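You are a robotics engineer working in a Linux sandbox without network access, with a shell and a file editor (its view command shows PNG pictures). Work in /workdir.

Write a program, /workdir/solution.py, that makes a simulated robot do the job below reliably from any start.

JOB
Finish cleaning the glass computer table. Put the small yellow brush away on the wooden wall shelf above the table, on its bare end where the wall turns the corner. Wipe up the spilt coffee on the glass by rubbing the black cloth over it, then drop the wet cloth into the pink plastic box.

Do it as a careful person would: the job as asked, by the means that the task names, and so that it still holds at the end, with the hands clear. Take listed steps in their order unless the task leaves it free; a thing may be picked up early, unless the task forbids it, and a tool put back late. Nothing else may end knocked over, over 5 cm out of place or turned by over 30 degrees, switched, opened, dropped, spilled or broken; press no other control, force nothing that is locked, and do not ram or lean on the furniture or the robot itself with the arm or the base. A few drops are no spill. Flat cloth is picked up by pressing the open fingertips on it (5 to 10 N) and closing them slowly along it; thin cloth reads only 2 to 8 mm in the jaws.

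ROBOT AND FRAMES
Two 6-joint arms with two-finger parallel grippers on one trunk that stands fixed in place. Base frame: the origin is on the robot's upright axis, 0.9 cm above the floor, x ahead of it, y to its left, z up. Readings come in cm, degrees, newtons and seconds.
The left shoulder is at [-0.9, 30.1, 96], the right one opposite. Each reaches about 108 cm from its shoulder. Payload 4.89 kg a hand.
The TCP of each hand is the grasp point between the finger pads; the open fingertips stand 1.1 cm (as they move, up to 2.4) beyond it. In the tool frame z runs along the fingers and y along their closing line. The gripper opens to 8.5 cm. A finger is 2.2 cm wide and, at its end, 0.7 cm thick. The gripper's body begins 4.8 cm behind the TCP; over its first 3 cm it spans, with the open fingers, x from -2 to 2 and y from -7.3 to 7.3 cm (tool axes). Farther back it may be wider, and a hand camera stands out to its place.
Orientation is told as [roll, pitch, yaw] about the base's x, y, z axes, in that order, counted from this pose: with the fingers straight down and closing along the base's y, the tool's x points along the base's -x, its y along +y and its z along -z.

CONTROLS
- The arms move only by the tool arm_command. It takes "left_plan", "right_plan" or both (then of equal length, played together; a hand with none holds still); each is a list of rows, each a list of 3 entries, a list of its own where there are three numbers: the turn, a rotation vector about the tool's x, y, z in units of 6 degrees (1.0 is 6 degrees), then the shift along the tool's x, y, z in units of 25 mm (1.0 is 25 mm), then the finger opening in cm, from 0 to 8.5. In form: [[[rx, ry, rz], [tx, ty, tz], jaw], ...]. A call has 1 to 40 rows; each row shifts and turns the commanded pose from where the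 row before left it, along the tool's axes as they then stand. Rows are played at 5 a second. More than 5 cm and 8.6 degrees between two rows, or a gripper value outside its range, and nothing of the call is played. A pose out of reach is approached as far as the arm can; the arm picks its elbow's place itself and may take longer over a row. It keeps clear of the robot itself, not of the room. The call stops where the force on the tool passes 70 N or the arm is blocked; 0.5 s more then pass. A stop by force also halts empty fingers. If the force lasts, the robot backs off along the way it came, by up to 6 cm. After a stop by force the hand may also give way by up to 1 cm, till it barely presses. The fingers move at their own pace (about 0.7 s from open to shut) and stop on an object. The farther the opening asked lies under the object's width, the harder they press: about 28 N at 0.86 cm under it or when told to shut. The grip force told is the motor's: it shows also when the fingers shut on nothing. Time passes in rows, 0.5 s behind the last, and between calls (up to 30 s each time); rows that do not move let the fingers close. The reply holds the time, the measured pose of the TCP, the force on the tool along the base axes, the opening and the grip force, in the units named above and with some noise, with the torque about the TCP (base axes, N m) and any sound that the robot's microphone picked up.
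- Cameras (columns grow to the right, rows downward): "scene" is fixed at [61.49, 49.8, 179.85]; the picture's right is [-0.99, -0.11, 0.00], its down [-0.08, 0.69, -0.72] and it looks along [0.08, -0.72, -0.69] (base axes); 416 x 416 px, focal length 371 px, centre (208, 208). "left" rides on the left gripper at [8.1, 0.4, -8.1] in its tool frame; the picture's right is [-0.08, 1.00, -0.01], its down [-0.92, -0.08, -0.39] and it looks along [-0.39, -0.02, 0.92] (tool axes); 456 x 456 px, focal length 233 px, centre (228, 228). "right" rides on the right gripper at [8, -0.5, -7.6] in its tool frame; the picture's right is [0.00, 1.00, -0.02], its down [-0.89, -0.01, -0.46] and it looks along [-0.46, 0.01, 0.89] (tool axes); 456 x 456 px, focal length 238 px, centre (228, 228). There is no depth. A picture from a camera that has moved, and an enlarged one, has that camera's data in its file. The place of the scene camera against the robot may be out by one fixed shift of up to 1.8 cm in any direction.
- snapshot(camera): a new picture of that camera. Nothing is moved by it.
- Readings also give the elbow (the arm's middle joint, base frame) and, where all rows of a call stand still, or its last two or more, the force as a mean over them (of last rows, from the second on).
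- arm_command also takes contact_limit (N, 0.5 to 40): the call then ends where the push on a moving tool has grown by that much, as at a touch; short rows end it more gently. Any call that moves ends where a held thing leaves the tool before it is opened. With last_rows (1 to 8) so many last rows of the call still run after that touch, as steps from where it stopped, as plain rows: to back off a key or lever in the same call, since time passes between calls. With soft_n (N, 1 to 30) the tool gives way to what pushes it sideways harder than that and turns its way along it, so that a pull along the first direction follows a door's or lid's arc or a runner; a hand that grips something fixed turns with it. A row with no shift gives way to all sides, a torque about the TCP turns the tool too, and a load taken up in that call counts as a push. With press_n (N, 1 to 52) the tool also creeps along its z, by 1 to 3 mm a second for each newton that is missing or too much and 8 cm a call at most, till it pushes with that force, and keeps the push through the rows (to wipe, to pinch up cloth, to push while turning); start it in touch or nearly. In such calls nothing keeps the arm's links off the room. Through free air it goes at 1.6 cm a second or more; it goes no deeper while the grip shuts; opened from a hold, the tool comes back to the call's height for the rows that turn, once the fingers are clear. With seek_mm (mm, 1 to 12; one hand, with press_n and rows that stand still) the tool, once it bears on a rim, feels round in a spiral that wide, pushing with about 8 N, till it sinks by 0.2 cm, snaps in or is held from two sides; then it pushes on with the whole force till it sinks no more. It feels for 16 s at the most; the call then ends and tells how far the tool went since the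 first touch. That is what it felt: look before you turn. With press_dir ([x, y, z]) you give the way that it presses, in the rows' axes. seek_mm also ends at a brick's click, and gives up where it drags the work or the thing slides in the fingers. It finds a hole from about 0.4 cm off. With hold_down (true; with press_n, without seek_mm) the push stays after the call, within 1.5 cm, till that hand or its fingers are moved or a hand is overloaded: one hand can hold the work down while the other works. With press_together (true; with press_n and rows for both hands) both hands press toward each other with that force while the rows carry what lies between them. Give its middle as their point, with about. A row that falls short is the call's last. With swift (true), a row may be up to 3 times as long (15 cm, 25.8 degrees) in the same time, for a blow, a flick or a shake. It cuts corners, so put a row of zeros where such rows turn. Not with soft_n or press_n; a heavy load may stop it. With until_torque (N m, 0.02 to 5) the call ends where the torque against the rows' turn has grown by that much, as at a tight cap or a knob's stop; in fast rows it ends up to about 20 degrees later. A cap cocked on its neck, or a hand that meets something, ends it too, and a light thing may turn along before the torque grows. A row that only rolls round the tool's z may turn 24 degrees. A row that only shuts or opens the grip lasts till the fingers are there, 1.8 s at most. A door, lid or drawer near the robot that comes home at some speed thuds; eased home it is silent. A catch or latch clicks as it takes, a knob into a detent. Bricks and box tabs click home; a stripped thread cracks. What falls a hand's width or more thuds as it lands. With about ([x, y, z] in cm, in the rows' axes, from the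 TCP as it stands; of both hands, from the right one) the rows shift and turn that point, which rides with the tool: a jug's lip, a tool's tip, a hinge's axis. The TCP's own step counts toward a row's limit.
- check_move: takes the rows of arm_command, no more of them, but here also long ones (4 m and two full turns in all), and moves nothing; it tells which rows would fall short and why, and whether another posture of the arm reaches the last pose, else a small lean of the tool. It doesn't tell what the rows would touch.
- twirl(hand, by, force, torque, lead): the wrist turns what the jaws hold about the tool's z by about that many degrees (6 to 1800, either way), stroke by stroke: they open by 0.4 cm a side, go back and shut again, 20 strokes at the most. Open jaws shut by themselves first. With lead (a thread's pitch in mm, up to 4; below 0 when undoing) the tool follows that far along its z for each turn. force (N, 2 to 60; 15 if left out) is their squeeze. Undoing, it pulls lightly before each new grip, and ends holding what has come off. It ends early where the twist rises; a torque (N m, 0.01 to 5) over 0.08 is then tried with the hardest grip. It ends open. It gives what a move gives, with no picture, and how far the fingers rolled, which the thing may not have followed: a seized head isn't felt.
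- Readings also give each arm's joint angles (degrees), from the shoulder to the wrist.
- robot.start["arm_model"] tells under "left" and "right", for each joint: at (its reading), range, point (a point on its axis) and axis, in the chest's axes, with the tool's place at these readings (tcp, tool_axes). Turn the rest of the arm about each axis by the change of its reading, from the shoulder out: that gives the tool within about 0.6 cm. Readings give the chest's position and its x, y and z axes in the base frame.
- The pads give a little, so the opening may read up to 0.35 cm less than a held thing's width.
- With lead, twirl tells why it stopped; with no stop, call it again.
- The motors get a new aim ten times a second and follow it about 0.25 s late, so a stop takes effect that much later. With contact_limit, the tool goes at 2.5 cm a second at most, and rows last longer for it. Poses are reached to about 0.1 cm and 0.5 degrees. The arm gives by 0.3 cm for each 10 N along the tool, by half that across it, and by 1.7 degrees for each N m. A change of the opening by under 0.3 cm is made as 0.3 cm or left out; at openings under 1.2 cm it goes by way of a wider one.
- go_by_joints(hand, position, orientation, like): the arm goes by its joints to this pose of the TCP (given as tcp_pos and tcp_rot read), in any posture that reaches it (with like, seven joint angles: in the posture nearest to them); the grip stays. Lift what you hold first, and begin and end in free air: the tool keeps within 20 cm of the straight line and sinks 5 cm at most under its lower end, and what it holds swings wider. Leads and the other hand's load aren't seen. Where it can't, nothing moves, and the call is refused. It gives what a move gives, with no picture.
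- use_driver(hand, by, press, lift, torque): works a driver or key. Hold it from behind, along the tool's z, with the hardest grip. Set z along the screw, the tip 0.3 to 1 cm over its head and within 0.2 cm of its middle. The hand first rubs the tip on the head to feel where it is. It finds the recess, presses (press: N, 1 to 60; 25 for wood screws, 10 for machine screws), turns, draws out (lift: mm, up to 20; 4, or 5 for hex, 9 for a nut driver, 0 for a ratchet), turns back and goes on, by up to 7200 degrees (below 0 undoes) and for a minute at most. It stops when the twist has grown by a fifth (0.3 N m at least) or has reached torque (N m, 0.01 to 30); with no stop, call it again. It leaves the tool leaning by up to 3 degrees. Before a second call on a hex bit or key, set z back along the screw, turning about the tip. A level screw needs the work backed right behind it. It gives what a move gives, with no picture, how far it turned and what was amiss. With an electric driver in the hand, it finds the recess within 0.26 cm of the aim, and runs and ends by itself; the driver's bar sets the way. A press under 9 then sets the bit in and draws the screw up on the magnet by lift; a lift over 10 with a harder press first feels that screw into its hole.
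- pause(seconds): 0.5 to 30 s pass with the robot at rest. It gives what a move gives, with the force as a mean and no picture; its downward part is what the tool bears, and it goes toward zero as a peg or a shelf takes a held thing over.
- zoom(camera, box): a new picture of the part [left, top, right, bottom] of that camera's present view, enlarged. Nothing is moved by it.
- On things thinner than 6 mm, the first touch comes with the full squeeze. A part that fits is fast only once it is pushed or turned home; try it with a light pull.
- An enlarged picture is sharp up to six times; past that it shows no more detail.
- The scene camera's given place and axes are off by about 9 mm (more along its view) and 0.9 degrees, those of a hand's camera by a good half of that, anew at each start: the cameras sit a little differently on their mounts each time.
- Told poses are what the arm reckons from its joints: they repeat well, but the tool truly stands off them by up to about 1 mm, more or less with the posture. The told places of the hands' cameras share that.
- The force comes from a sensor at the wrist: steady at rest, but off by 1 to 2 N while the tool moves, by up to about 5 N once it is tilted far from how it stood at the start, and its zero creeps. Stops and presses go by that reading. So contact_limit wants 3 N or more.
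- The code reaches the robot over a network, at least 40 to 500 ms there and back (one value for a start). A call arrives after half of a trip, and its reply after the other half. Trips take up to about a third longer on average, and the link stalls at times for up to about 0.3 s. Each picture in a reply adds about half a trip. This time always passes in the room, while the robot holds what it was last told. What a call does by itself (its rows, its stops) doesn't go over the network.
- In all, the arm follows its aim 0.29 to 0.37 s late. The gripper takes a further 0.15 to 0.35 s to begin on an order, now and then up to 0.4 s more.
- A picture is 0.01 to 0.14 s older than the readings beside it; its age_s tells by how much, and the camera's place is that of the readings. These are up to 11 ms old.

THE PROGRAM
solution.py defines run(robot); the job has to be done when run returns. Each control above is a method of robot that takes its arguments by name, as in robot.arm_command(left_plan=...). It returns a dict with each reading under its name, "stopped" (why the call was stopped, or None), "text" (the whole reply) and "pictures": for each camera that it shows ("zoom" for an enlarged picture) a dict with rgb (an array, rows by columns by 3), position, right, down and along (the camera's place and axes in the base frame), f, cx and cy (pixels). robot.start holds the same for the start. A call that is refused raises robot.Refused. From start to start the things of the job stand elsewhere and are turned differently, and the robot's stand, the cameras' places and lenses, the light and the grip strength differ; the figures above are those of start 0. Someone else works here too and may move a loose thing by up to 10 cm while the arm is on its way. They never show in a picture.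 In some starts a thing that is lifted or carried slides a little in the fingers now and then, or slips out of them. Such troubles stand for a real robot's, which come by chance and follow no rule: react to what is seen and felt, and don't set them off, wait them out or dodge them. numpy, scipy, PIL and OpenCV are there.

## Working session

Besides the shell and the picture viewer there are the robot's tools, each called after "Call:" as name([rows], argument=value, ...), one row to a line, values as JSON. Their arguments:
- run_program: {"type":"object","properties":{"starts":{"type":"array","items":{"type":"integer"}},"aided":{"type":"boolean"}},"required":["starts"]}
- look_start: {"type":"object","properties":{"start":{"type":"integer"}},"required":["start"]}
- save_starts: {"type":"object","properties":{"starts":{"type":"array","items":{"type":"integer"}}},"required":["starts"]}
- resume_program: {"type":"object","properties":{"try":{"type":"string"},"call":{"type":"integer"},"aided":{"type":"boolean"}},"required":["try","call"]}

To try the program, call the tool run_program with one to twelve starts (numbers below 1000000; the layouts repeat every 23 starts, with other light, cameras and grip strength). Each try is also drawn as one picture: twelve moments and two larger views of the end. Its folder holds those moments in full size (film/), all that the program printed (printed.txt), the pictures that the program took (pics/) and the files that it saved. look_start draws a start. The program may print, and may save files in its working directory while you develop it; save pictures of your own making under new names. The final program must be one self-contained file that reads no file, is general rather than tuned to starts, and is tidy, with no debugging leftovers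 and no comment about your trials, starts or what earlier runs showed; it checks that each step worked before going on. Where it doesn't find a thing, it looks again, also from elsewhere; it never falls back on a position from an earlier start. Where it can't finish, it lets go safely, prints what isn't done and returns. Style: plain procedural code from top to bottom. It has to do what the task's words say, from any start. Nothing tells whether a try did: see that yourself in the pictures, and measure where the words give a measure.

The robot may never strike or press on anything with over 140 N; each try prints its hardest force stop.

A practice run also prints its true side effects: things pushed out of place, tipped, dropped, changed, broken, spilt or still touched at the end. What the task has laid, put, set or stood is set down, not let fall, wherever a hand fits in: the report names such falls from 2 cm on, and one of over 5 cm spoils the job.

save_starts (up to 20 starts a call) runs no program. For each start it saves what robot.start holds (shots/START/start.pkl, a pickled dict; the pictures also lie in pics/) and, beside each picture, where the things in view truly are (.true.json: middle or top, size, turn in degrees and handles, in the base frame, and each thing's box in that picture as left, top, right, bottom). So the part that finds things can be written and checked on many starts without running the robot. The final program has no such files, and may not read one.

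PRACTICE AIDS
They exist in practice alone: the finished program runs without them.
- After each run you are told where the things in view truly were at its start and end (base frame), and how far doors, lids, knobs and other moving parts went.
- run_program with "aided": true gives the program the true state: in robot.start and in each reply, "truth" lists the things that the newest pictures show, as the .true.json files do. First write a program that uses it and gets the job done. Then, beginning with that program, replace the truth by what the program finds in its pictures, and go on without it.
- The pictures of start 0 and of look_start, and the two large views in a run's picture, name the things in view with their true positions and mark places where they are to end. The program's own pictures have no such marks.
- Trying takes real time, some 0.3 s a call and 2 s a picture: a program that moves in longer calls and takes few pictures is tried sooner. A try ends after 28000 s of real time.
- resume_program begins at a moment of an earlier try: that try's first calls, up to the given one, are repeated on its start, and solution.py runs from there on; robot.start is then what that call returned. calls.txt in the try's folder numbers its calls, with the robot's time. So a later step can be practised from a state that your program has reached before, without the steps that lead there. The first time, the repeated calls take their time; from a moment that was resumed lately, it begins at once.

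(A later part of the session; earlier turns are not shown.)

```bash
cd /workdir && cat solution.py
```

```text
"""Put the brush on the shelf, wipe up the coffee, drop the cloth into the box.

Lengths are in cm and angles in degrees. A pose is six numbers: the place of the shut
fingertips, the lean of the fingers from straight down toward x and y, and the heading.
The room frame starts at the free front corner of the shelf, with x along the shelf and
y away from the wall; its z is that of the base frame.
"""
import itertools

import cv2
import numpy as np
from scipy.optimize import least_squares
from scipy.spatial.transform import Rotation as Rot

HANDS = ('left', 'right')
OTHER = {'left': 'right', 'right': 'left'}
UP = np.array([0.0, 0.0, 1.0])
DOWN = np.diag([-1.0, 1.0, -1.0])
STILL = [0.0, 0.0, 0.0]

# The robot's build.
SHOULDER = {'left': np.array([6.0, 42.0, 96.0]), 'right': np.array([6.0, -42.0, 96.0])}
INWARD = {'left': -1.0, 'right': 1.0}
UPPER_ARM, FOREARM, WRIST_SIDE, WRIST_LINK, HAND_LENGTH, TIP = 42.5, 39.2, 13.3, 10.0, 26.6, 2.4
LONGEST_REACH, SHORTEST_REACH, WIDEST_ROLL = 79.5, 22.0, 165.0

# Usual sizes of such things; the first look and the fits begin from them.
FURNITURE_HEIGHTS = 115.0, 80.0  # of a wall shelf, and of things on a table
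SHELF_SIZE = np.array([13.5, 27.5, 1.3])  # the last piece of the board
HANDLE = 12.0, 1.4  # length and width, of the brush
BOX_SIZE = np.array([19.0, 12.0, 11.0])
LOAD_RADIUS = 9.0  # of the brush or the cloth in a hand

# Shapes of unit size.
SQUARE = np.array(list(itertools.product((-1, 0, 1), (-1, 1))))
CUBE = np.array(list(itertools.product((-0.5, 0.5), (-0.5, 0.5), (0.0, 1.0))))
TUB = np.vstack([CUBE * cut * np.where(CUBE[:, 2:] > 0, 1, [0.9, 0.85, 1]) for cut in ([1, 0.8, 1], [0.87, 1, 1])])

SURVEY_HEIGHT = 168.0  # of the wrists while they look round
CELL = 0.25  # of the top views of the table
BRUSH_JAW, CLOTH_JAW = 3.8, 5.0  # openings before the grip
WIPE_FORCE = 7.0  # newtons
WIPING_ROOM = np.array([14.0, 21.0])  # half the size of the part of the glass that is checked

S = {}  # the newest readings, and all that has been seen and felt of the room


# ---------------------------------------------------------------- geometry

def unit(v):
    return v / (np.linalg.norm(v, axis=-1, keepdims=True) + 1e-9)


def wrap(angle):
    return (angle + 180) % 360 - 180


def bearing(v):
    return np.degrees(np.arctan2(v[..., 1], v[..., 0]))


def heading(angle):
    a = np.radians(angle)
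    return np.stack([np.cos(a), np.sin(a), 0 * a], -1)


def turn(angle):
    return np.column_stack([heading(angle), heading(angle + 90), UP])


def to_room(points):
    return (points - S['corner']) @ turn(S['yaw'])


def from_room(points):
    return np.asarray(points, float) @ turn(S['yaw']).T + S['corner']


def raised(q, by):
    return q + [0, 0, by, 0, 0, 0]


def tool_axes(q):
    q = np.atleast_2d(q)
    lean = Rot.from_rotvec(np.radians(np.c_[q[:, 4], -q[:, 3], np.zeros(len(q))]))
    return (lean * Rot.from_rotvec(np.outer(np.radians(q[:, 5]), UP))).as_matrix() @ DOWN


def arm_heading(hand, wrist):
    """Heading of the upright plane in which the forearm lies."""
    v = wrist - SHOULDER[hand]
    side = np.minimum(WRIST_SIDE / np.linalg.norm(v[..., :2], axis=-1), 1)
    return bearing(v) - INWARD[hand] * np.degrees(np.arcsin(side))


def make_pose(hand, point, toward, lean, head):
    """The heading is counted within the wrist's range, so poses can be blended linearly."""
    plane = arm_heading(hand, point)
    return np.r_[point, lean * heading(toward)[:2], plane + wrap(head - plane)]


# ---------------------------------------------------------------- moving

def call(name, **args):
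    reply = getattr(S['robot'], name)(**args)
    if 'left_tcp_pos' in reply:
        S['now'] = reply
    return reply


def play(plans, **options):
    """Play rows for one or both hands; returns why they were stopped or refused, or None."""
    try:
        return call('arm_command', **{hand + '_plan': rows for hand, rows in plans.items()}, **options)['stopped']
    except S['robot'].Refused as refusal:
        return f'refused: {refusal}'


def pose(hand):
    axes = Rot.from_euler('xyz', S['now'][hand + '_tcp_rot'], degrees=True).as_matrix() @ DOWN
    tip = np.array(S['now'][hand + '_tcp_pos']) + TIP * axes[:, 2]
    toward, lean = bearing(axes[:, 2]), np.degrees(np.arccos(np.clip(-axes[2, 2], -1, 1)))
    rest = tool_axes(make_pose(hand, tip, toward, lean, 0.0))[0].T @ axes
    return make_pose(hand, tip, toward, lean, -bearing(rest[:, 0]))


def plan_rows(hand, way, step):
    rows, a = [], pose(hand)
    for b in way:
        swing = np.linalg.norm(b[3:5] - a[3:5])
        shift = np.linalg.norm(b[:3] - a[:3]) + TIP * np.radians(swing)
        count = int(np.ceil(max(shift / step, (swing + abs(b[5] - a[5])) / 8.2, 1)))
        q = np.linspace(a, b, count + 1)
        axes = tool_axes(q)
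        tcp = q[:, :3] - TIP * axes[:, :, 2]
        for i in range(count):
            spin = np.degrees(Rot.from_matrix(axes[i].T @ axes[i + 1]).as_rotvec())
            rows.append([(spin / 6).tolist(), ((tcp[i + 1] - tcp[i]) @ axes[i] / 2.5).tolist(), S['jaw'][hand]])
        a = b
    return rows


def move_hands(ways, step=4.5, **options):
    """Move one or both hands through poses; returns why it stopped early, or None."""
    plans = {hand: plan_rows(hand, way, step) for hand, way in ways.items()}
    count = max(len(rows) for rows in plans.values())
    for hand, rows in plans.items():
        rows += [[STILL, STILL, S['jaw'][hand]]] * (count - len(rows))
    for i in range(0, count, 40):
        if stopped := play({hand: rows[i:i + 40] for hand, rows in plans.items()}, **options):
            return stopped
    return None


def move(hand, way, step=4.5, **options):
    return move_hands({hand: way}, step, **options)


def set_jaw(hand, openings, **options):
    S['jaw'][hand] = openings[-1]
    play({hand: [[STILL, STILL, jaw] for jaw in openings]}, **options)


# ---------------------------------------------------------------- reach and clearance

def arm_shape(hand, q, jaw):
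    """Balls that cover hand and arm at each pose, their radii, and the spare reach."""
    axes = tool_axes(q)
    wrist = q[:, :3] - HAND_LENGTH * axes[:, :, 2]
    normal = heading(arm_heading(hand, wrist) + 90)
    inward = INWARD[hand] * normal
    link = unit(np.cross(axes[:, :, 2], normal))
    knuckle = wrist - WRIST_LINK * link
    cuff = knuckle - WRIST_SIDE * inward
    span = np.linalg.norm(cuff - SHOULDER[hand], axis=1)
    line = unit(cuff - SHOULDER[hand])
    bent = np.clip(span, 5, UPPER_ARM + FOREARM - 0.1)[:, None]
    part = (UPPER_ARM ** 2 - FOREARM ** 2 + bent ** 2) / (2 * bent)
    elbow = SHOULDER[hand] + part * line + np.sqrt(UPPER_ARM ** 2 - part ** 2) * np.cross(line, normal)
    roll = np.degrees(np.arccos(np.clip(-np.sum(axes[:, :, 0] * link, axis=1), -1, 1)))
    spare = np.min([LONGEST_REACH - span, span - SHORTEST_REACH, (WIDEST_ROLL - roll) / 5], axis=0)

    finger = [(jaw / 2 + 0.3, -1.2, 1.1), (jaw / 2 + 0.5, -3.6, 1.2), (jaw / 3 + 2.4, -7.0, 2.0), (5.0, -10.4, 2.0)]
    local = [(0, side * y, z, r) for y, z, r in finger for side in (-1, 1)]
    local += [(0, 0, z, 4.2) for z in (-12.5, -18, -23, -28.5)]
    local += [(*S['lens'][hand] + [0.5, 0, -1.5], 2.9)]
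    local = np.array(local)
    balls = [q[:, :3] + axes @ point for point in local[:, :3]]
    balls += [wrist - 5 * link, knuckle - 1.5 * link, cuff + 6 * inward, cuff - 1.5 * inward]
    balls += [cuff + t * (elbow - cuff) for t in np.linspace(0, 0.8, 9)]
    radii = [*local[:, 3]] + [4.3] * 13
    balls += [elbow] + [elbow + 13.8 * inward + t * (SHOULDER[hand] - elbow) for t in (0, 0.2, 0.4, 0.6)]
    return np.stack(balls, 1), np.array(radii + [6.0] * 5), spare


def distances(points):
    """Distances of points from the furniture, the box and the table top, in this order."""
    depth, shelf, box = S['depth'], S['shelf'], S['box']
    blocks = [([0, -depth, shelf - 2.5], [300, 0, shelf]),  # the shelf
              ([depth, -depth, shelf], [300, 3, shelf + 50]),  # what stands on it past the bare end
              ([-15, -300, 0], [300, -depth, 300])]  # the wall
    if 'spill' in S:
        far, side = to_room(S['spill']).max(0)[:2]
        blocks.append(([far + 5.5, -depth, S['table'] + 5], [300, side - 3, shelf + 10]))  # the monitor behind it
    p = to_room(points)
    furniture = np.min([np.linalg.norm(np.maximum(np.maximum(low - p, p - high), 0), axis=-1)
                        for low, high in blocks], axis=0)
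    p = np.abs((points - box[:3]) @ turn(box[3])) - box[4:] * [0.5, 0.5, 1]
    wall = np.linalg.norm(np.maximum(p[..., :2], 0), axis=-1) - np.minimum(p[..., :2].max(-1), 0)
    return furniture, np.hypot(wall, np.maximum(p[..., 2], 0)), points[..., 2] - S['table']


def margins(hand, q, jaw):
    """Spare reach, and the gap to the nearest obstacle, for an array of poses."""
    balls, radii, spare = arm_shape(hand, q.reshape(-1, 6), jaw)
    furniture, box, table = distances(balls)
    table = table + 1.5  # its height is known best
    table[:, :4] = np.inf  # the fingertips may touch the table and the shelf
    furniture[:, :4][balls[:, :4, 2] > S['shelf']] = np.inf
    gap = np.min([furniture, box, table], axis=0)
    other = pose(OTHER[hand])
    for back in (4, 14, 26):
        gap = np.minimum(gap, np.linalg.norm(balls - other[:3] + back * tool_axes(other)[0, :, 2], axis=-1) - 8)
    return spare.reshape(q.shape[:-1]), (gap - radii).min(1).reshape(q.shape[:-1])


def strain(hand, options, jaw):
    """A cost for each option, which is a list of poses; infinite if out of reach or not clear."""
    options = np.array(options)
    spare, gap = (m.min(1) for m in margins(hand, options, jaw))
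    lean = np.linalg.norm(options[..., 3:5], axis=-1).max(1)
    roll = np.abs(options[:, 0, 5] - arm_heading(hand, options[:, 0, :3]))
    cost = (lean / 20) ** 2 + roll / 90 + 0.4 * np.maximum(1.5 - spare, 0) ** 2
    cost += 0.5 * np.maximum(5 - gap, 0) ** 2 + 6 * np.maximum(2.5 - gap, 0) ** 2
    return np.where((spare < 0) | (gap < 1.0) | (roll > WIDEST_ROLL), np.inf, cost)


def cheapest(options, costs):
    best = int(np.argmin(costs))
    return (options[best] if np.isfinite(costs[best]) else None), costs[best]


def route(hand, start, goal, loaded):
    """The best way between two poses: straight, or across, up or down, and across again."""
    ways = [np.linspace(start, goal, 4)]
    for x, y, share in itertools.product(range(-20, 31, 10), range(-5, 46, 10), (0, 0.5, 1)):
        via = np.r_[from_room([x, y, 0]), start[3:] + share * (goal - start)[3:]]
        for first, second in ((start, goal), (start, start), (goal, goal)):
            ways.append([start, raised(via, first[2]), raised(via, second[2]), goal])
    ways = np.array(ways)
    q = np.linspace(ways[:, :3], ways[:, 1:], 10, axis=2)
    spare, gap = margins(hand, q, S['jaw'][hand])
    risk = 1 + np.maximum(6 - gap, 0) ** 2
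    if loaded:  # keep the load clear, and over the table
        risk += 0.5 * np.maximum(LOAD_RADIUS + 2 - np.min(distances(q[..., :3]), axis=0), 0) ** 2
        p = to_room(q[..., :3])
        risk += 0.3 * np.maximum(S['edge'] + 15 - p[..., 0], 0)
        risk += 0.3 * np.maximum(p[..., 1] + 12 - to_room(S['box'][:3])[1], 0)
    legs = np.diff(ways, axis=1)
    lengths = np.maximum(np.linalg.norm(legs[..., :3], axis=-1), np.linalg.norm(legs[..., 3:], axis=-1) / 2)
    cost = (risk.mean(2) * lengths).sum(1)
    for margin, least in ((gap, 1.5), (spare, -1.0)):
        cost[margin.min((1, 2)) < min(least, margin[0, 0, 0] - 0.2, margin[0, -1, -1] - 0.2)] = np.inf
    way = cheapest(ways, cost)[0]
    return None if way is None else list(way[1:])


def travel(hand, goal, loaded=False, then=()):
    """Rise from table or shelf, go to a pose by a clear way and then straight on; True if it got there."""
    start = pose(hand)
    if start[2] < S['table'] + 5 or distances(start[:3])[0] < 3:
        lifts = np.array([standoff(start, 6), standoff(start, 2), raised(start, 3)])
        spare, gap = margins(hand, lifts, S['jaw'][hand])
        start = lifts[np.argmax(np.minimum(gap, 3) + np.minimum(spare, 0))]
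    way = route(hand, start, goal, loaded)
    if way is None:
        return False
    way = [start, *way, *then]
    return not move(hand, way) and np.linalg.norm(pose(hand)[:3] - way[-1][:3]) < 1.5


def standoff(q, back):
    """The pose a little above another and drawn back along the fingers."""
    return raised(q, 4) - np.r_[back * tool_axes(q)[0, :, 2], STILL]


def touch(hand, q, force):
    """Sink slowly through a pose, at most 6.5 cm past it; True if something was met."""
    return bool(move(hand, [raised(q, -6.5)], step=0.3, contact_limit=force))


def gaze(hand, reach, height, target):
    """A pose with the wrist so far out and so high that shows the target beside the fingers."""
    wrist = SHOULDER[hand] * [1, 1, 0] + reach + UP * height
    v = target - wrist
    lean = np.clip(np.degrees(np.arctan2(np.hypot(v[0], v[1]), -v[2])) - 10, 0, 40)
    q = make_pose(hand, wrist, bearing(v), lean, bearing(v))
    return q + np.r_[HAND_LENGTH * tool_axes(q)[0, :, 2], STILL]


def go_home(hand):
    if np.linalg.norm(pose(hand) - S['home'][hand]) > 2:
        travel(hand, S['home'][hand])


# ---------------------------------------------------------------- pictures

def tint(picture, camera):
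    """Add per pixel the redness, yellowness and brightness, as logs against the grey room."""
    light = np.log(cv2.GaussianBlur(np.asarray(picture['rgb'], np.float32), (0, 0), 0.9) + 4)
    tone = np.dstack([light[..., 0] - light[..., 1], light[..., 1] - light[..., 2], light[..., 1]])
    if camera not in S['grey']:
        S['grey'][camera] = np.median(tone[tone[..., 2] >= np.median(tone[..., 2])], axis=0)
    tone -= S['grey'][camera]
    greyish = (np.abs(tone[..., :2]).max(-1) < 0.2) & (tone[..., 2] > -0.45)
    if greyish.mean() > 0.1:
        tone[..., :2] -= np.median(tone[greyish], axis=0)[:2]
    return {'tone': tone, 'camera': camera, 'eye': np.array(picture['position'], float),
            'axes': np.column_stack([picture['right'], picture['down'], picture['along']]),
            'f': picture['f'], 'centre': np.array([picture['cx'], picture['cy']]) - 0.5}


def snapshot(camera):
    return tint(call('snapshot', camera=camera)['pictures'][camera], camera)


def close_up(camera, points):
    """An enlarged picture that takes in these points."""
    whole = snapshot(camera)
    pixels, full = project(whole, points), len(whole['tone'])
    low, high = pixels.min(0), pixels.max(0)
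    size = int(np.clip((high - low).max(), full / 6, full))
    u, v = np.clip((low + high - size) / 2, 0, full - size).astype(int).tolist()
    return tint(call('zoom', camera=camera, box=[u, v, u + size, v + size])['pictures']['zoom'], camera)


def project(view, points):
    p = (points - view['eye']) @ view['axes']
    return view['centre'] + view['f'] * p[..., :2] / np.maximum(p[..., 2:], 0.1)


def rays(view, pixels):
    flat = (pixels - view['centre']) / view['f']
< truncated lines 344-898 >
...down on the shelf's bare end and has stayed there."""
    misses, shelved = [], False
    for _ in range(9):
        brush = search(find_brush)
        if brush is None and (brush := brush_on_shelf()) is None:
            return shelved  # felt to land on the shelf, and not back on the table
        if shelved and on_bare_end(brush):
            return True
        cost, hand, places = brush_plan(brush, misses)
        if not np.isfinite(cost):
            return on_bare_end(brush)
        over, shelved = take_brush(hand, brush, places), False
        if over is None:
            misses.append(hand)
            continue
        misses, taken = [], pose(hand)
        goal = setting_down(hand, places, taken[3:5] @ heading(taken[5])[:2])[0]
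        if goal is not None and lay_brush(hand, goal, over):
            shelved = level_of(goal) == 'shelf'
            if shelved and (brush := brush_on_shelf()) is not None and on_bare_end(brush):
                return True
        elif holds_brush(hand) and not lay_brush(hand, taken, over) and holds_brush(hand):
            return False
    return False


# ---------------------------------------------------------------- the cloth

def cloth_pinch(hand, spot):
    """The best pose for pinching cloth at a spot, or just short of it, with both fingertips level, and its cost."""
    ahead, poses, costs = bearing(spot - SHOULDER[hand]), [], []
    for short, angle, lean in itertools.product((0, 2.2), range(-75, 76, 15), range(0, 41, 5)):
        poses.append(make_pose(hand, spot - short * heading(ahead + angle), ahead + angle, lean, ahead + angle))
        costs.append(2 * short + abs(lean - 25) / 8 + max(abs(angle) - 45, 0) / 10)
    options = [[q, raised(q, 4), standoff(q, 7), standoff(q, 14)] for q in poses]
    return cheapest(poses, costs + strain(hand, options, CLOTH_JAW))


def take_cloth(hand):
    """Hover, look again, press the open fingertips on the cloth, close them and lift; True if it came."""
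    S['jaw'][hand] = CLOTH_JAW
    for _ in range(4):
        aimed = S['cloth'].mean(0)
        pinch = cloth_pinch(hand, aimed)[0]
        if pinch is None or not travel(hand, standoff(pinch, 14)):
            return False
        cloth = find_cloth(snapshot(hand))
        if cloth is None:
            return False
        S['cloth'] = cloth
        if np.linalg.norm(cloth.mean(0) - aimed) < 3:
            break
    pinch = cloth_pinch(hand, S['cloth'].mean(0))[0]
    if pinch is None or move(hand, [raised(pinch, 3)]) or not touch(hand, pinch, 4):
        return False
    set_jaw(hand, [CLOTH_JAW, CLOTH_JAW, CLOTH_JAW - 1, 2.5, 0], press_n=6)
    move(hand, [raised(pinch, 4), standoff(pinch, 10)], step=3)
    return holds_cloth(hand)


def roll_off(hand):
    """Roll the open hand both ways, so that cloth which clings to a finger falls off."""
    ways = [1] * 4 + [0] + [-1] * 8 + [0] + [1] * 4
    play({hand: [[[0.0, 0.0, 3.3 * way], STILL, S['jaw'][hand]] for way in ways]})


def lay_cloth(hand):
    """Lay the held cloth on the bare table, if possible where the other hand can take it."""
    spots = free_spots(0, 0, 7)[::3]
    costs = [cloth_pinch(hand, spot)[1] + min(cloth_pinch(OTHER[hand], spot)[1], 30)
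             + np.linalg.norm(spot - spots.mean(0)) / 3 for spot in spots]
    spot = cheapest(spots, costs)[0] if len(spots) else None
    goal = cloth_pinch(hand, S['cloth'].mean(0) if spot is None else spot)[0]
    if goal is not None and travel(hand, standoff(goal, 10), True, then=[raised(goal, 3)]):
        touch(hand, goal, 4)
        let_go(hand, CLOTH_JAW + 1)
        roll_off(hand)
        S['cloth'] = goal[None, :3]


def fetch_cloth(hand):
    """Get the cloth from the table into a hand, passed on by the other one if need be."""
    for _ in range(5):
        cloth = search(find_cloth)
        if cloth is None:
            return False
        S['cloth'] = cloth
        if cloth_pinch(hand, cloth.mean(0))[0] is not None:
            if take_cloth(hand):
                return True
        elif take_cloth(OTHER[hand]):
            lay_cloth(OTHER[hand])
    return False


def stroking(hand, coffee, one_way):
    """The best patch of strokes over the main part of the coffee, and its cost.

    A patch is its middle pose and the half changes of the pose along and across the strokes.
    One-way strokes lead out from under the shelf and end well past the coffee.
    """
    outward = 90 + np.clip(4 * (to_room(coffee)[:, 0].mean() - to_room(S['spill'])[:, 0].mean()), -20, 30)
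    best = None, np.inf
    for radius, past, skimping in ((7, 3, 0), (7, 1.5, 2), (3.5, 1, 8)):
        near = np.linalg.norm(coffee[::3, None] - coffee, axis=-1) < radius
        part = coffee[near[np.argmax(near.sum(1))]]
        for angle, detour in ((0, 0), (30, 1.5), (-30, 3), (60, 6), (-60, 7)):
            axes = turn(S['yaw'] + outward + angle)
            low, high = (part @ axes).min(0), (part @ axes).max(0) + [(7 - past) * one_way, 0, 0]
            middle = axes @ (low + high) / 2 + 0.3 * UP
            sides = (np.maximum((high - low)[:2] / 2, [2 + past, past]) + [past, -0.5])[:, None] * axes.T[:2]
            dislike = skimping + detour + 3 * max(S['edge'] + 8 - to_room(middle + SQUARE @ sides)[:, 0].min(), 0)
            if dislike < best[1]:
                patch, cost = posed_patch(hand, middle, sides)
                best = min(best, (patch, dislike + cost), key=lambda plan: plan[1])
    return best


def posed_patch(hand, middle, sides):
    """The best way to hold the hand over a rectangle of the table, as a patch, and its cost."""
    ahead, patches, costs = bearing(middle - SHOULDER[hand]), [], []
    for toward, lean, roll in itertools.product(range(-90, 61, 15), range(15, 56, 5), (0, 45, -45, 90, -90)):
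        q = make_pose(hand, middle, ahead + toward, lean, ahead + toward + roll)
        for swing in ([0, 0], [1.5, 0], [1.5, 1.5]):  # degrees of lean for each cm, which spares the arm the way
            patches.append((q, np.c_[sides, np.diag(swing) @ sides]))
            costs.append(swing[0] + abs(roll) / 60)
    poses = [np.vstack([q + SQUARE @ spans, standoff(q, 3) + SQUARE @ spans]) for q, spans in patches]
    return cheapest(patches, costs + strain(hand, poses, 0))


def hidden(hand, poses, area):
    """For each pose, which points of an area the arm and its cloth hide from the other hand's camera."""
    other = pose(OTHER[hand])
    eye = other[:3] + tool_axes(other)[0] @ S['lens'][OTHER[hand]]
    arms, radii, _ = arm_shape(hand, poses, 0)
    return np.array([behind(eye, area, np.vstack([balls, q[:3] - 4 * UP]), np.r_[radii + 1, 6])
                     for balls, q in zip(arms, poses)])


def out_of_sight(hand, area):
    """A pose over the table from which arm and cloth hide least of an area."""
    spots = from_room([[S['edge'] + x, y, S['table'] + z]
                       for x, y, z in itertools.product(range(7, 28, 5), range(-10, 36, 5), (14, 22))])
    now = pose(hand)
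    poses = np.array([np.r_[spot, now[3:5] * share, now[5]] for spot in spots for share in (1, 0.5, 0)])
    hiding = 40 * hidden(hand, poses, area).mean(1)
    crowding = np.maximum(LOAD_RADIUS + 2 - np.min(distances(poses[:, :3]), axis=0), 0)
    straying = np.linalg.norm(poses[:, :3] - wiping_middle(), axis=1) / 8
    return cheapest(poses, hiding + crowding + straying + strain(hand, poses[:, None], 0) / 2)[0]


def coffee_left(hand, area):
    """Hold the cloth aside and look with the other hand, till coffee shows or the whole area was seen."""
    for _ in range(3):
        aside = out_of_sight(hand, area)
        if aside is not None:
            travel(hand, aside, True)
        coffee = find_coffee(close_up(OTHER[hand], wiping_middle() + SQUARE * WIPING_ROOM @ turn(S['yaw']).T[:2]))
        area = area[hidden(hand, pose(hand)[None], area)[0]]
        if len(coffee) or len(area) < 10:
            break
    return coffee


def land(hand, q, first):
    """Lower the cloth on the glass at a pose; gives the force reading to wipe with, or None."""
    if first:
        arrived = travel(hand, standoff(q, 3), True, then=[raised(q, 2)])
    else:
        arrived = not move(hand, [standoff(pose(hand), 3), standoff(q, 3), raised(q, 2)])
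    if not arrived:
        return None
    push = WIPE_FORCE + np.clip(S['now'][hand + '_force'][2], -4, 4)
    return float(push) if touch(hand, q, 4) else None


def press_along(hand, way, step, push):
    """Move over the glass with a light, even push; returns why it stopped early, or None."""
    now = pose(hand)
    down = (-UP @ tool_axes(now)[0]).tolist()
    return move(hand, [raised(q, now[2] - q[2]) for q in way], step, press_n=push, press_dir=down)


def sweep(hand, middle, sides):
    """Draw the cloth over a patch lane by lane, always the same way; True if all lanes were wiped."""
    lanes = np.linspace(-1, 1, 2 + int(np.linalg.norm(sides[1, :3]) / 1.7))
    for lane in lanes:
        push = land(hand, middle + [-1, lane] @ sides, lane == lanes[0])
        if push is None or press_along(hand, [middle + [1, lane] @ sides], 2.5, push):
            return False
    return True


def rub(hand, middle, sides):
    """Rub the cloth to and fro over a patch; True if all strokes were made."""
    push = land(hand, middle - sides[0], True)
    strokes = [middle + [(-1) ** i, -np.sin(i / 2)] @ sides for i in range(27)]
    for i in range(0, len(strokes), 9):
        if push is None or press_along(hand, strokes[i:i + 9], 4.7, push):
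            return False
    return True


def wiping_hand():
    """The hand that gets best at the spill, and then at the box or the other hand."""
    dropping = {hand: over_box(hand)[1] for hand in HANDS}
    return min(HANDS, key=lambda hand: stroking(hand, S['spill'], True)[1]
               + min(dropping[hand], dropping[OTHER[hand]] + 15, 99))


def wipe(hand):
    """Wipe and look in turn till no coffee shows. Gives whether it is gone, and the hand that wiped last."""
    coffee, holding, wiped, areas = S['spill'], False, False, []
    glass = grid()[::4, ::4]
    touched = np.zeros(glass.shape[:2], bool)
    for _ in range(20):
        inward = to_room(coffee)[:, 1].mean() < to_room(S['spill'])[:, 1].mean() + 1
        one_way = len(areas) < 2 or (len(areas) % 2 == 0 and inward and areas[-1] > 5)
        patch = stroking(hand, coffee, one_way)[0]
        if patch is None and stroking(OTHER[hand], coffee, one_way)[0] is not None:
            if holding:
                lay_cloth(hand)
            hand, holding = OTHER[hand], False
            continue
        if patch is None or not (holding or fetch_cloth(hand)):
            break
        middle, sides = patch
        wiped |= sweep(hand, middle, sides) if one_way else rub(hand, middle, sides)
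        apart = np.abs((glass - middle[:3]) @ unit(sides[:, :3]).T) - np.linalg.norm(sides[:, :3], axis=1)
        touched |= apart.max(-1) < 2.5
        left = coffee_left(hand, glass[touched])
        holding = holds_cloth(hand)
        if holding and (wiped or len(left)):
            coffee = left
            areas.append(len(left) * CELL ** 2)
            if areas[-1] == 0 or (len(areas) > 4 and max(areas[-4:]) < 2):  # a speck that stays is under the glass
                return True, hand
    return False, hand


def over_box(hand):
    """The best pose for letting the cloth go in the box's mouth, and its cost."""
    box, poses, costs = S['box'], [], []
    ahead = bearing(box[:3] - SHOULDER[hand])
    axis = ahead + wrap(2 * (box[3] - ahead)) / 2
    for short, height, toward, lean, twist in itertools.product(
            (1, 2.5, 4), (-4, -2, 1, 4), range(-30, 31, 15), range(0, 61, 5), (0, -25, 25, -60, 60)):
        point = box[:3] - short * heading(axis) + (box[6] + height) * UP
        poses.append(make_pose(hand, point, ahead + toward, lean, axis + twist))
        costs.append(short ** 2 / 4 + height / 2 + abs(twist) / 20)
    return cheapest(poses, costs + strain(hand, [[q, raised(q, 10)] for q in poses], 3) / 2)


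def drop_cloth(hand):
    """Hover over the box, look again, lower the cloth into it, let go and rise."""
    goal = over_box(hand)[0]
    for _ in range(4):
        if goal is None or not travel(hand, raised(goal, 13), True):
            return
        aimed = S['box']
        follow_box(snapshot(hand))
        steady = np.linalg.norm((S['box'] - aimed)[:2]) < 3.5
        if steady:
            S['box'] = (S['box'] + aimed) / 2
        goal = over_box(hand)[0]
        if steady and goal is not None and travel(hand, raised(goal, 13), then=[raised(goal, 8)]):
            move(hand, [goal], step=0.5, contact_limit=5)
            set_jaw(hand, [2, 3.5, 3.5])
            move(hand, [raised(pose(hand), 2.5)])
            roll_off(hand)
            move(hand, [raised(goal, 9), raised(standoff(goal, 6), 10)])
            set_jaw(hand, [1.5, 0, 0])  # catches the cloth if it still hangs there
            return


def box_cloth(hand):
    """Bring the cloth to the box, from the hand or the table, till it is seen in it."""
    for again in range(5):
        holding, passing = holds_cloth(hand), over_box(hand)[1] > over_box(OTHER[hand])[1] + 15
        if holding and (passing or again):  # for the other hand, or for a fresh pinch
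            lay_cloth(hand)
            holding = False
        hand = OTHER[hand] if passing else hand
        if not (holding or fetch_cloth(hand)):
            return False
        drop_cloth(hand)
        if not holds_cloth(hand):
            inside = cloth_in_box(snapshot(hand))
            go_home(hand)
            if inside:
                return True
            view, box = close_up('scene', corners_of(S['box'], 2 * CUBE)), S['box']
            follow_box(view)
            inside, S['box'] = cloth_in_box(view), box
            if inside:
                return True
    return False


# ---------------------------------------------------------------- the job

def clear_hands():
    """Set down whatever is still held, and draw both hands back."""
    for hand in HANDS:
        if S['jaw'][hand] == 0 and S['now'][hand + '_grip_width'] > 0.05:
            lay_cloth(hand)
        go_home(hand)


def run(robot):
    S.clear()
    S.update(robot=robot, now=robot.start, grey={}, lens={}, plain={}, jaw={hand: 8.5 for hand in HANDS})
    if not (survey_room() and survey_table()):
        print('Nothing is done: the shelf, the box or the spill was not found.')
        return

    shelved = put_brush_away()
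    clear_hands()
    if not shelved:
        print('Not done: the brush is not on the shelf, the coffee is not wiped up, the cloth is not in the box.')
        return

    read_table([table_view(hand) for hand in HANDS])
    clean, hand = wipe(wiping_hand())
    if not clean:
        print('Not done: coffee may be left on the glass.')

    if not box_cloth(hand):  # the box is the safe place for the wet cloth in any case
        print('Not done: the cloth was not seen in the box.')
    clear_hands()
```

View /workdir/pics/m.png

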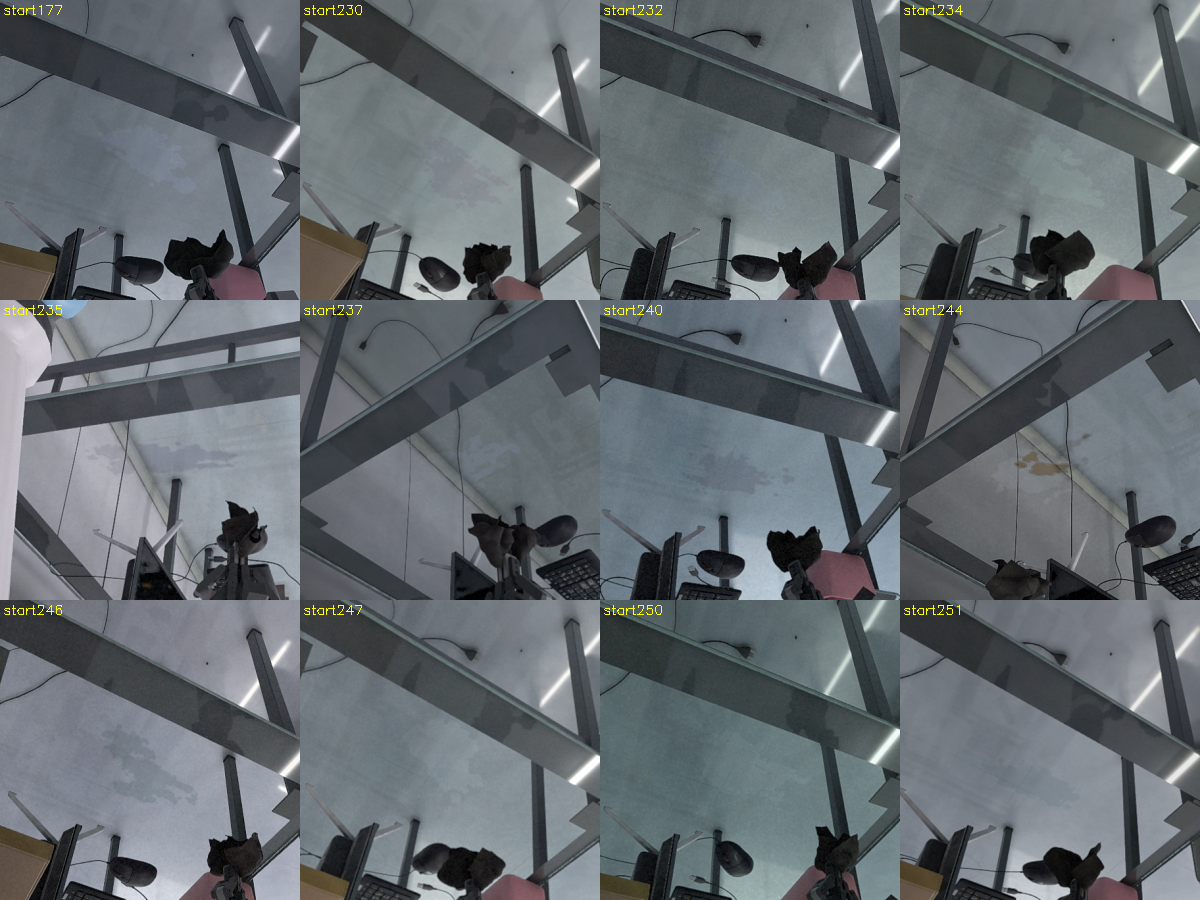

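```bash
cd /workdir && sed -n 340,640p solution.py
```

```text
def rays(view, pixels):
    flat = (pixels - view['centre']) / view['f']
    return unit(flat @ view['axes'][:, :2].T + view['axes'][:, 2])


def on_level(view, pixels, height):
    ray = rays(view, pixels)
    return view['eye'] + ray * (height - view['eye'][2]) / np.minimum(ray[..., 2:], -0.05)


def crossing(eyes, points):
    """The place nearest to all lines from these eyes through these points."""
    across = [np.eye(3) - np.outer(d, d) for d in unit(np.array(points) - eyes)]
    return np.linalg.solve(sum(across), sum(a @ eye for a, eye in zip(across, eyes)))


def disc(radius):
    return cv2.getStructuringElement(cv2.MORPH_ELLIPSE, (2 * int(radius) + 1,) * 2)


def blobs(mask, least, opening=0):
    """Masks of the connected parts with at least so many pixels, largest first."""
    mask = cv2.morphologyEx(mask.astype(np.uint8), cv2.MORPH_OPEN, disc(opening))
    _, labels, stats, _ = cv2.connectedComponentsWithStats(mask)
    return [labels == i for i in np.argsort(-stats[:, 4]) if i and stats[i, 4] >= least]


def outline(mask):
    found = cv2.findContours(mask.astype(np.uint8), cv2.RETR_EXTERNAL, cv2.CHAIN_APPROX_NONE)[0]
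    return max(found, key=len)[:, 0].astype(float)


def corners_of(block, shape):
    return block[:3] + (shape * block[4:]) @ turn(block[3]).T


def covered(view, corners):
    """The mask of a body with these corners in a view."""
    hull = cv2.convexHull(np.clip(project(view, corners), -9999, 9999).astype(np.int32))
    return cv2.fillConvexPoly(np.zeros(view['tone'].shape[:2], np.uint8), hull, 1) > 0


def fit_block(outlines, guess, doubt, shape):
    """Fit x, y, bottom, heading, length, width and height of a block to its outlines.

    Each outline may be shifted a little as a whole, as the cameras' data are not exact.
    Also gives how far the outlines' shapes are off, in cm.
    """
    ways = heading(np.arange(0, 360, 10.0))[:, :2].T

    def misfit(block):
        corners = corners_of(block, shape)
        shapes, shifts = [], []
        for view, pixels in outlines:
            scale = (guess[:3] - view['eye']) @ view['axes'][:, 2] / view['f']
            error = scale * ((project(view, corners) @ ways).max(0) - (pixels @ ways).max(0))
            shift = 2 * ways @ error / len(error)
            shapes.append(error - shift @ ways)
            shifts.append(shift * (0.5 if view['camera'] == 'scene' else 1.6))
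        return np.concatenate(shapes + shifts + [(block - guess) / doubt])

    fit = least_squares(misfit, guess, loss='soft_l1')
    return fit.x, np.sqrt(np.mean(fit.fun[:ways.shape[1] * len(outlines)] ** 2))


# ---------------------------------------------------------------- finding the shelf and the box

def wood(view):
    red, yellow, bright = view['tone'].transpose(2, 0, 1)
    return blobs((red > 0.11) & (yellow > 0.07) & (yellow > 0.3 * red) & (yellow < 3 * red) & (bright > -1.45), 900, 2)


def shelf_ends(view):
    """Square ends of wooden boards in a view, best first, as (block, outline).

    One view doesn't tell the distance, so the block is scaled to a usual shelf's depth.
    """
    ends = []
    for blob in wood(view):
        pixels = outline(blob)
        cut = (pixels.min(1) < 2) | (pixels.max(1) > len(blob) - 3)
        edge = on_level(view, pixels, view['eye'][2] - 1) - view['eye']
        slopes = bearing(np.roll(edge, 9, 0) - np.roll(edge, -9, 0))[~cut]
        main = max(np.arange(90.0), key=lambda a: np.sum(np.abs(wrap(4 * (slopes - a))) < 14))
        for angle in main + np.arange(0, 360, 90):
            p = edge @ turn(angle)
            start = p[:, 0].min()
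            depth = np.ptp(p[p[:, 0] < start + 0.13, 1])
            near = p[:, 0] < start + depth / 2
            if cut[near].any() or np.ptp(p[:, 0]) < 0.6 * depth or depth < 0.15:
                continue
            low, high = p[near, 1].min(), p[near, 1].max()
            off = np.min([p[near, 0] - start, p[near, 1] - low, high - p[near, 1]], axis=0).mean() / depth
            if off < 0.055:
                middle = view['eye'] + turn(angle) @ [start + depth / 4, (low + high) / 2, -1] * SHELF_SIZE[1] / depth
                ends.append((near.sum() / (off + 0.02), np.r_[middle - UP, angle, SHELF_SIZE], pixels[near]))
    return [end[1:] for end in sorted(ends, key=lambda end: -end[0])]


def pink(view):
    red, yellow, _ = view['tone'].transpose(2, 0, 1)
    return (red > 0.3) & (yellow < 0.3 * red)


def pink_outline(view):
    parts = blobs(pink(view), 60, 1)
    if not parts or parts[0].sum() < 250:
        return None
    main = outline(parts[0])
    pixels = np.vstack([outline(part) for part in parts])
    pixels = pixels[np.linalg.norm(pixels - main.mean(0), axis=1) < 1.2 * np.ptp(main, axis=0).max()]
    return pixels if 1 < pixels.min() and pixels.max() < len(parts[0]) - 2 else None


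def fit_shelf(height=None):
    """Set the room frame from the shelf's outlines, and from its height once that was felt."""
    guess, doubt = S['board'].copy(), np.array([30, 30, 30, 10, 3, 0.7, 0.3])
    if height is not None:
        guess[2], doubt[[2, 6]] = height - guess[6], 0.05
    block, _ = fit_block(S['board outlines'], guess, doubt, CUBE)
    corner = block[:3] + turn(block[3]) @ (block[4:] * [-0.5, 0.5, 1])
    S.update(corner=corner * [1, 1, 0], yaw=block[3], depth=block[5], shelf=corner[2])


def find_room(views):
    """Find the box and the shelf's bare end, each in two views at least. Gives the cameras used for the shelf."""
    tubs = [(view, pixels) for view in views if (pixels := pink_outline(view)) is not None]
    if len(tubs) < 2:
        return set()
    box = crossing([view['eye'] for view, _ in tubs], [on_level(view, pixels.mean(0), 0) for view, pixels in tubs])
    ends = [(view, pixels, block) for view in views for block, pixels in shelf_ends(view)
            if np.all((box - block[:3]) @ turn(block[3]) * [1, 1, -1] > 5)]
    groups = [{b[0]['camera']: b for b in ends[::-1]
               if np.linalg.norm((a[2] - b[2])[:3]) < 14 and abs(wrap(a[2][3] - b[2][3])) < 10} for a in ends]
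    agreed = max(groups, key=len, default={})
    if len(agreed) < 2:
        return set()
    if len(agreed) == 3:
        del agreed['scene']  # things on the shelf may hide a part of its end from there
    S.update({'board': list(agreed.values())[-1][2], 'board outlines': [end[:2] for end in agreed.values()]})
    fit_shelf()
    S['box'] = fit_block(tubs, np.r_[box - 5 * UP, S['yaw'], BOX_SIZE], np.array([30, 30, 30, 30, 1, 0.7, 0.7]), TUB)[0]
    S['table'] = S['box'][2]
    return set(agreed)


def find_box(view):
    """The box from one view, standing on the table; None unless it shows whole."""
    pixels = pink_outline(view)
    if pixels is None:
        return None
    middle = on_level(view, pixels.mean(0), S['table'] + S['box'][6] / 2)
    guess = np.r_[middle[:2], S['table'], S['box'][3:]]
    box, off = fit_block([(view, pixels)], guess, np.array([30, 30, 0.1, 10, 0.3, 0.3, 0.3]), TUB)
    return box if off < 0.55 else None


def follow_box(view):
    """Shift and turn the box to where it covers most pink; dark things in front of it don't count."""
    worth = np.where(pink(view), 1.0, np.where(view['tone'][..., 2] > -0.7, -1.0, -0.05))
    if pink(view).mean() > 0.01:
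        for step in (4, 4, 4, 2, 2, 1, 1, 0.5):
            boxes = [S['box'] + step * np.array([x, y, 0, 2 * angle, 0, 0, 0])
                     for x, y, angle in itertools.product((0, -1, 1), repeat=3)]
            S['box'] = max(boxes, key=lambda box: worth[covered(view, corners_of(box, TUB))].sum())


def cloth_in_box(view):
    """Whether something dark shows through the box's mouth, and none of it hangs over the rim."""
    rim = corners_of(S['box'], TUB[TUB[:, 2] > 0])
    inner, outer = (covered(view, rim.mean(0) + share * (rim - rim.mean(0))) for share in (0.85, 1.25))
    red, _, bright = view['tone'].transpose(2, 0, 1)
    walls = inner & pink(view)
    if walls.sum() < 0.2 * inner.sum() or not walls.any():
        return False
    dark = (bright + red < np.percentile((bright + red)[walls], 75) - 0.75) & outer
    parts = [part for part in blobs(dark, 50, 2) if (part & inner).sum() > 0.08 * inner.sum()]
    edge = outer & ~(cv2.erode(outer.astype(np.uint8), disc(2)) > 0)
    return any(not (part & edge).any() for part in parts)


# ---------------------------------------------------------------- finding things on the table

def grid():
    x, y = np.meshgrid(np.arange(-8, 56, CELL), np.arange(-14, 52, CELL), indexing='ij')
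    return from_room(np.dstack([x, y, np.full_like(x, S['table'])]))


def table_view(camera):
    box = S['box'][:3] + (CUBE * (S['box'][4:] + 4)) @ turn(S['box'][3]).T
    return close_up(camera, np.vstack([grid()[16:-16:8, 16::8].reshape(-1, 3), box]))


def top_view(view):
    """Redness, yellowness and brightness over the table's grid."""
    pixels = project(view, grid()).astype(np.float32)
    return cv2.remap(view['tone'], pixels[..., 0], pixels[..., 1], cv2.INTER_LINEAR).transpose(2, 0, 1)


def behind(eye, points, balls, radii):
    """Which of the points these balls hide from an eye."""
    reach = np.linalg.norm(balls - eye, axis=1)
    seen = reach > radii + 1
    cone = np.sqrt(1 - (radii[seen] / reach[seen]) ** 2)
    return (unit(points - eye) @ unit(balls[seen] - eye).T > cone).any(-1)


def behind_arms(view, points):
    shapes = [arm_shape(hand, pose(hand)[None], S['jaw'][hand]) for hand in HANDS]
    return np.any([behind(view['eye'], points, balls[0], radii + 0.7) for balls, radii, _ in shapes], axis=0)


def widened(mask, by):
    return cv2.dilate(mask.astype(np.uint8), disc(by / CELL)) > 0


def find_brush(view, level='table'):
    """The middle and heading of the handle, a thin yellow bar, if it lies on the table or the shelf."""
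    red, yellow, bright = view['tone'].transpose(2, 0, 1)
    hue = (yellow + 0.25 * np.minimum(bright, 0) > 0.2) & (np.abs(red) < 0.5 * yellow)
    thin = disc(np.clip(1.2 * view['f'] / (view['eye'][2] - S[level]), 4, 30))
    weight = 1.0 if level == 'table' else 0.4  # on wood it stands out more by brightness than by colour
    ridge = cv2.morphologyEx(weight * (yellow - np.abs(red)) + 0.4 * bright, cv2.MORPH_TOPHAT, thin)
    best, least = None, 6.0
    for blob in [blob for limit in (-1, 0.12, 0.22, 0.35) for blob in blobs(hue & (ridge > limit), 50, 1)[:8]]:
        points = on_level(view, np.argwhere(blob)[:, ::-1], S[level] + 0.6)
        spread, directions = np.linalg.eigh(np.cov(points[:, :2].T))
        angle = bearing(directions[:, 1])
        along = (points - points.mean(0)) @ heading(angle)
        middle = points.mean(0) + heading(angle) * (along.min() + along.max()) / 2 - 0.6 * UP
        odd = abs(np.ptp(along) - HANDLE[0]) + 3 * abs(np.sqrt(12 * spread[0]) - HANDLE[1])
        odd += 25 * max(0.27 - ridge[blob].mean(), 0) / weight
        x, y, _ = to_room(middle)
        if level == 'shelf':
            placed = 2 < x < S['depth'] + 3 and -S['depth'] < y < -2
        else:
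            placed = -5 < x < 60 and -15 < y < 54 and not behind_shelf(view, middle, 3)
        if odd < least and placed:
            best, least = np.r_[middle, angle], odd
    return best


def find_spill(view):
    """The points of the puddle: a round patch of brown that shows whole."""
    red, yellow, _ = top_view(view)
    for blob in blobs((red > 0.1) & (yellow > 0.15), 12 / CELL ** 2, 3):
        middle = grid()[blob].mean(0)
        x, y, _ = to_room(middle)
        placed = x > 0 and y < to_room(S['box'][:3])[1] and not behind_shelf(view, middle)
        whole = blob[1:-1, 1:-1].sum() == blob.sum()
        if placed and whole and len(outline(blob)) ** 2 / 14 < blob.sum() < 200 / CELL ** 2:
            return grid()[blob]
    return None


def behind_shelf(view, points, margin=2):
    """Which of the points the board's top or edges hide in a view."""
    p = np.array([to_room(on_level(view, project(view, points), S['shelf'] - depth)) for depth in (0, SHELF_SIZE[2])])
    return (view['eye'][2] > S['shelf']) & np.any((p[..., 0] > -margin) & (p[..., 1] < margin), axis=0)


def dark_patches(view):
    """Where the table looks black; on its dark frame, where it is darker still."""
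    _, yellow, bright = (cv2.blur(layer, (3, 3)) for layer in top_view(view))
    seen = ~behind_arms(view, grid())
    frame = bright[S['frame'] & seen & (bright < -0.4)]
    limit = np.where(S['frame'], min(np.median(frame) - 0.35, -1.0) if len(frame) else -1.2, -0.88)
    return (bright < limit) & (yellow < 0.17) & seen


def find_cloth(view):
    """The points of the cloth: a wide dark patch that is none of the other things."""
    dark = dark_patches(view) & ~S['clutter']
    patches = blobs(cv2.morphologyEx(dark.astype(np.uint8), cv2.MORPH_CLOSE, disc(2)), 22 / CELL ** 2, 1.8 / CELL)
    patches = [grid()[patch] for patch in patches]
    apart = [np.linalg.norm(patch.mean(0) - S['cloth'].mean(0)) for patch in patches]
    scores = [min(len(patch) * CELL ** 2, 170) ** 0.5 - far / 3 for patch, far in zip(patches, apart)]
    return patches[int(np.argmax(scores))] if patches else None


def wiping_middle():
    return S['spill'].mean(0) + 7 * heading(S['yaw'] + 90)


def brownness(view):
    red, yellow, bright = top_view(view)
    near = np.all(np.abs((grid() - wiping_middle()) @ turn(S['yaw']))[..., :2] < WIPING_ROOM, axis=-1)
    brown = red + yellow - np.median((red + yellow)[near & (bright >= np.median(bright[near]))])
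    return np.where(near & (bright > -1.1 - brown / 2) & (yellow > 0.3 * red), brown, 0).astype(np.float32)


def find_coffee(view):
    """The points where the glass is browner than what shows through it."""
    wet = brownness(view) > S['plain'][view['camera']] + 0.1
    wet &= ~behind_arms(view, grid()) & ~behind_shelf(view, grid(), 2)
    return grid()[sum(blobs(wet, 0.25 / CELL ** 2), np.zeros(wet.shape)) > 0]


def holds_cloth(hand):
```

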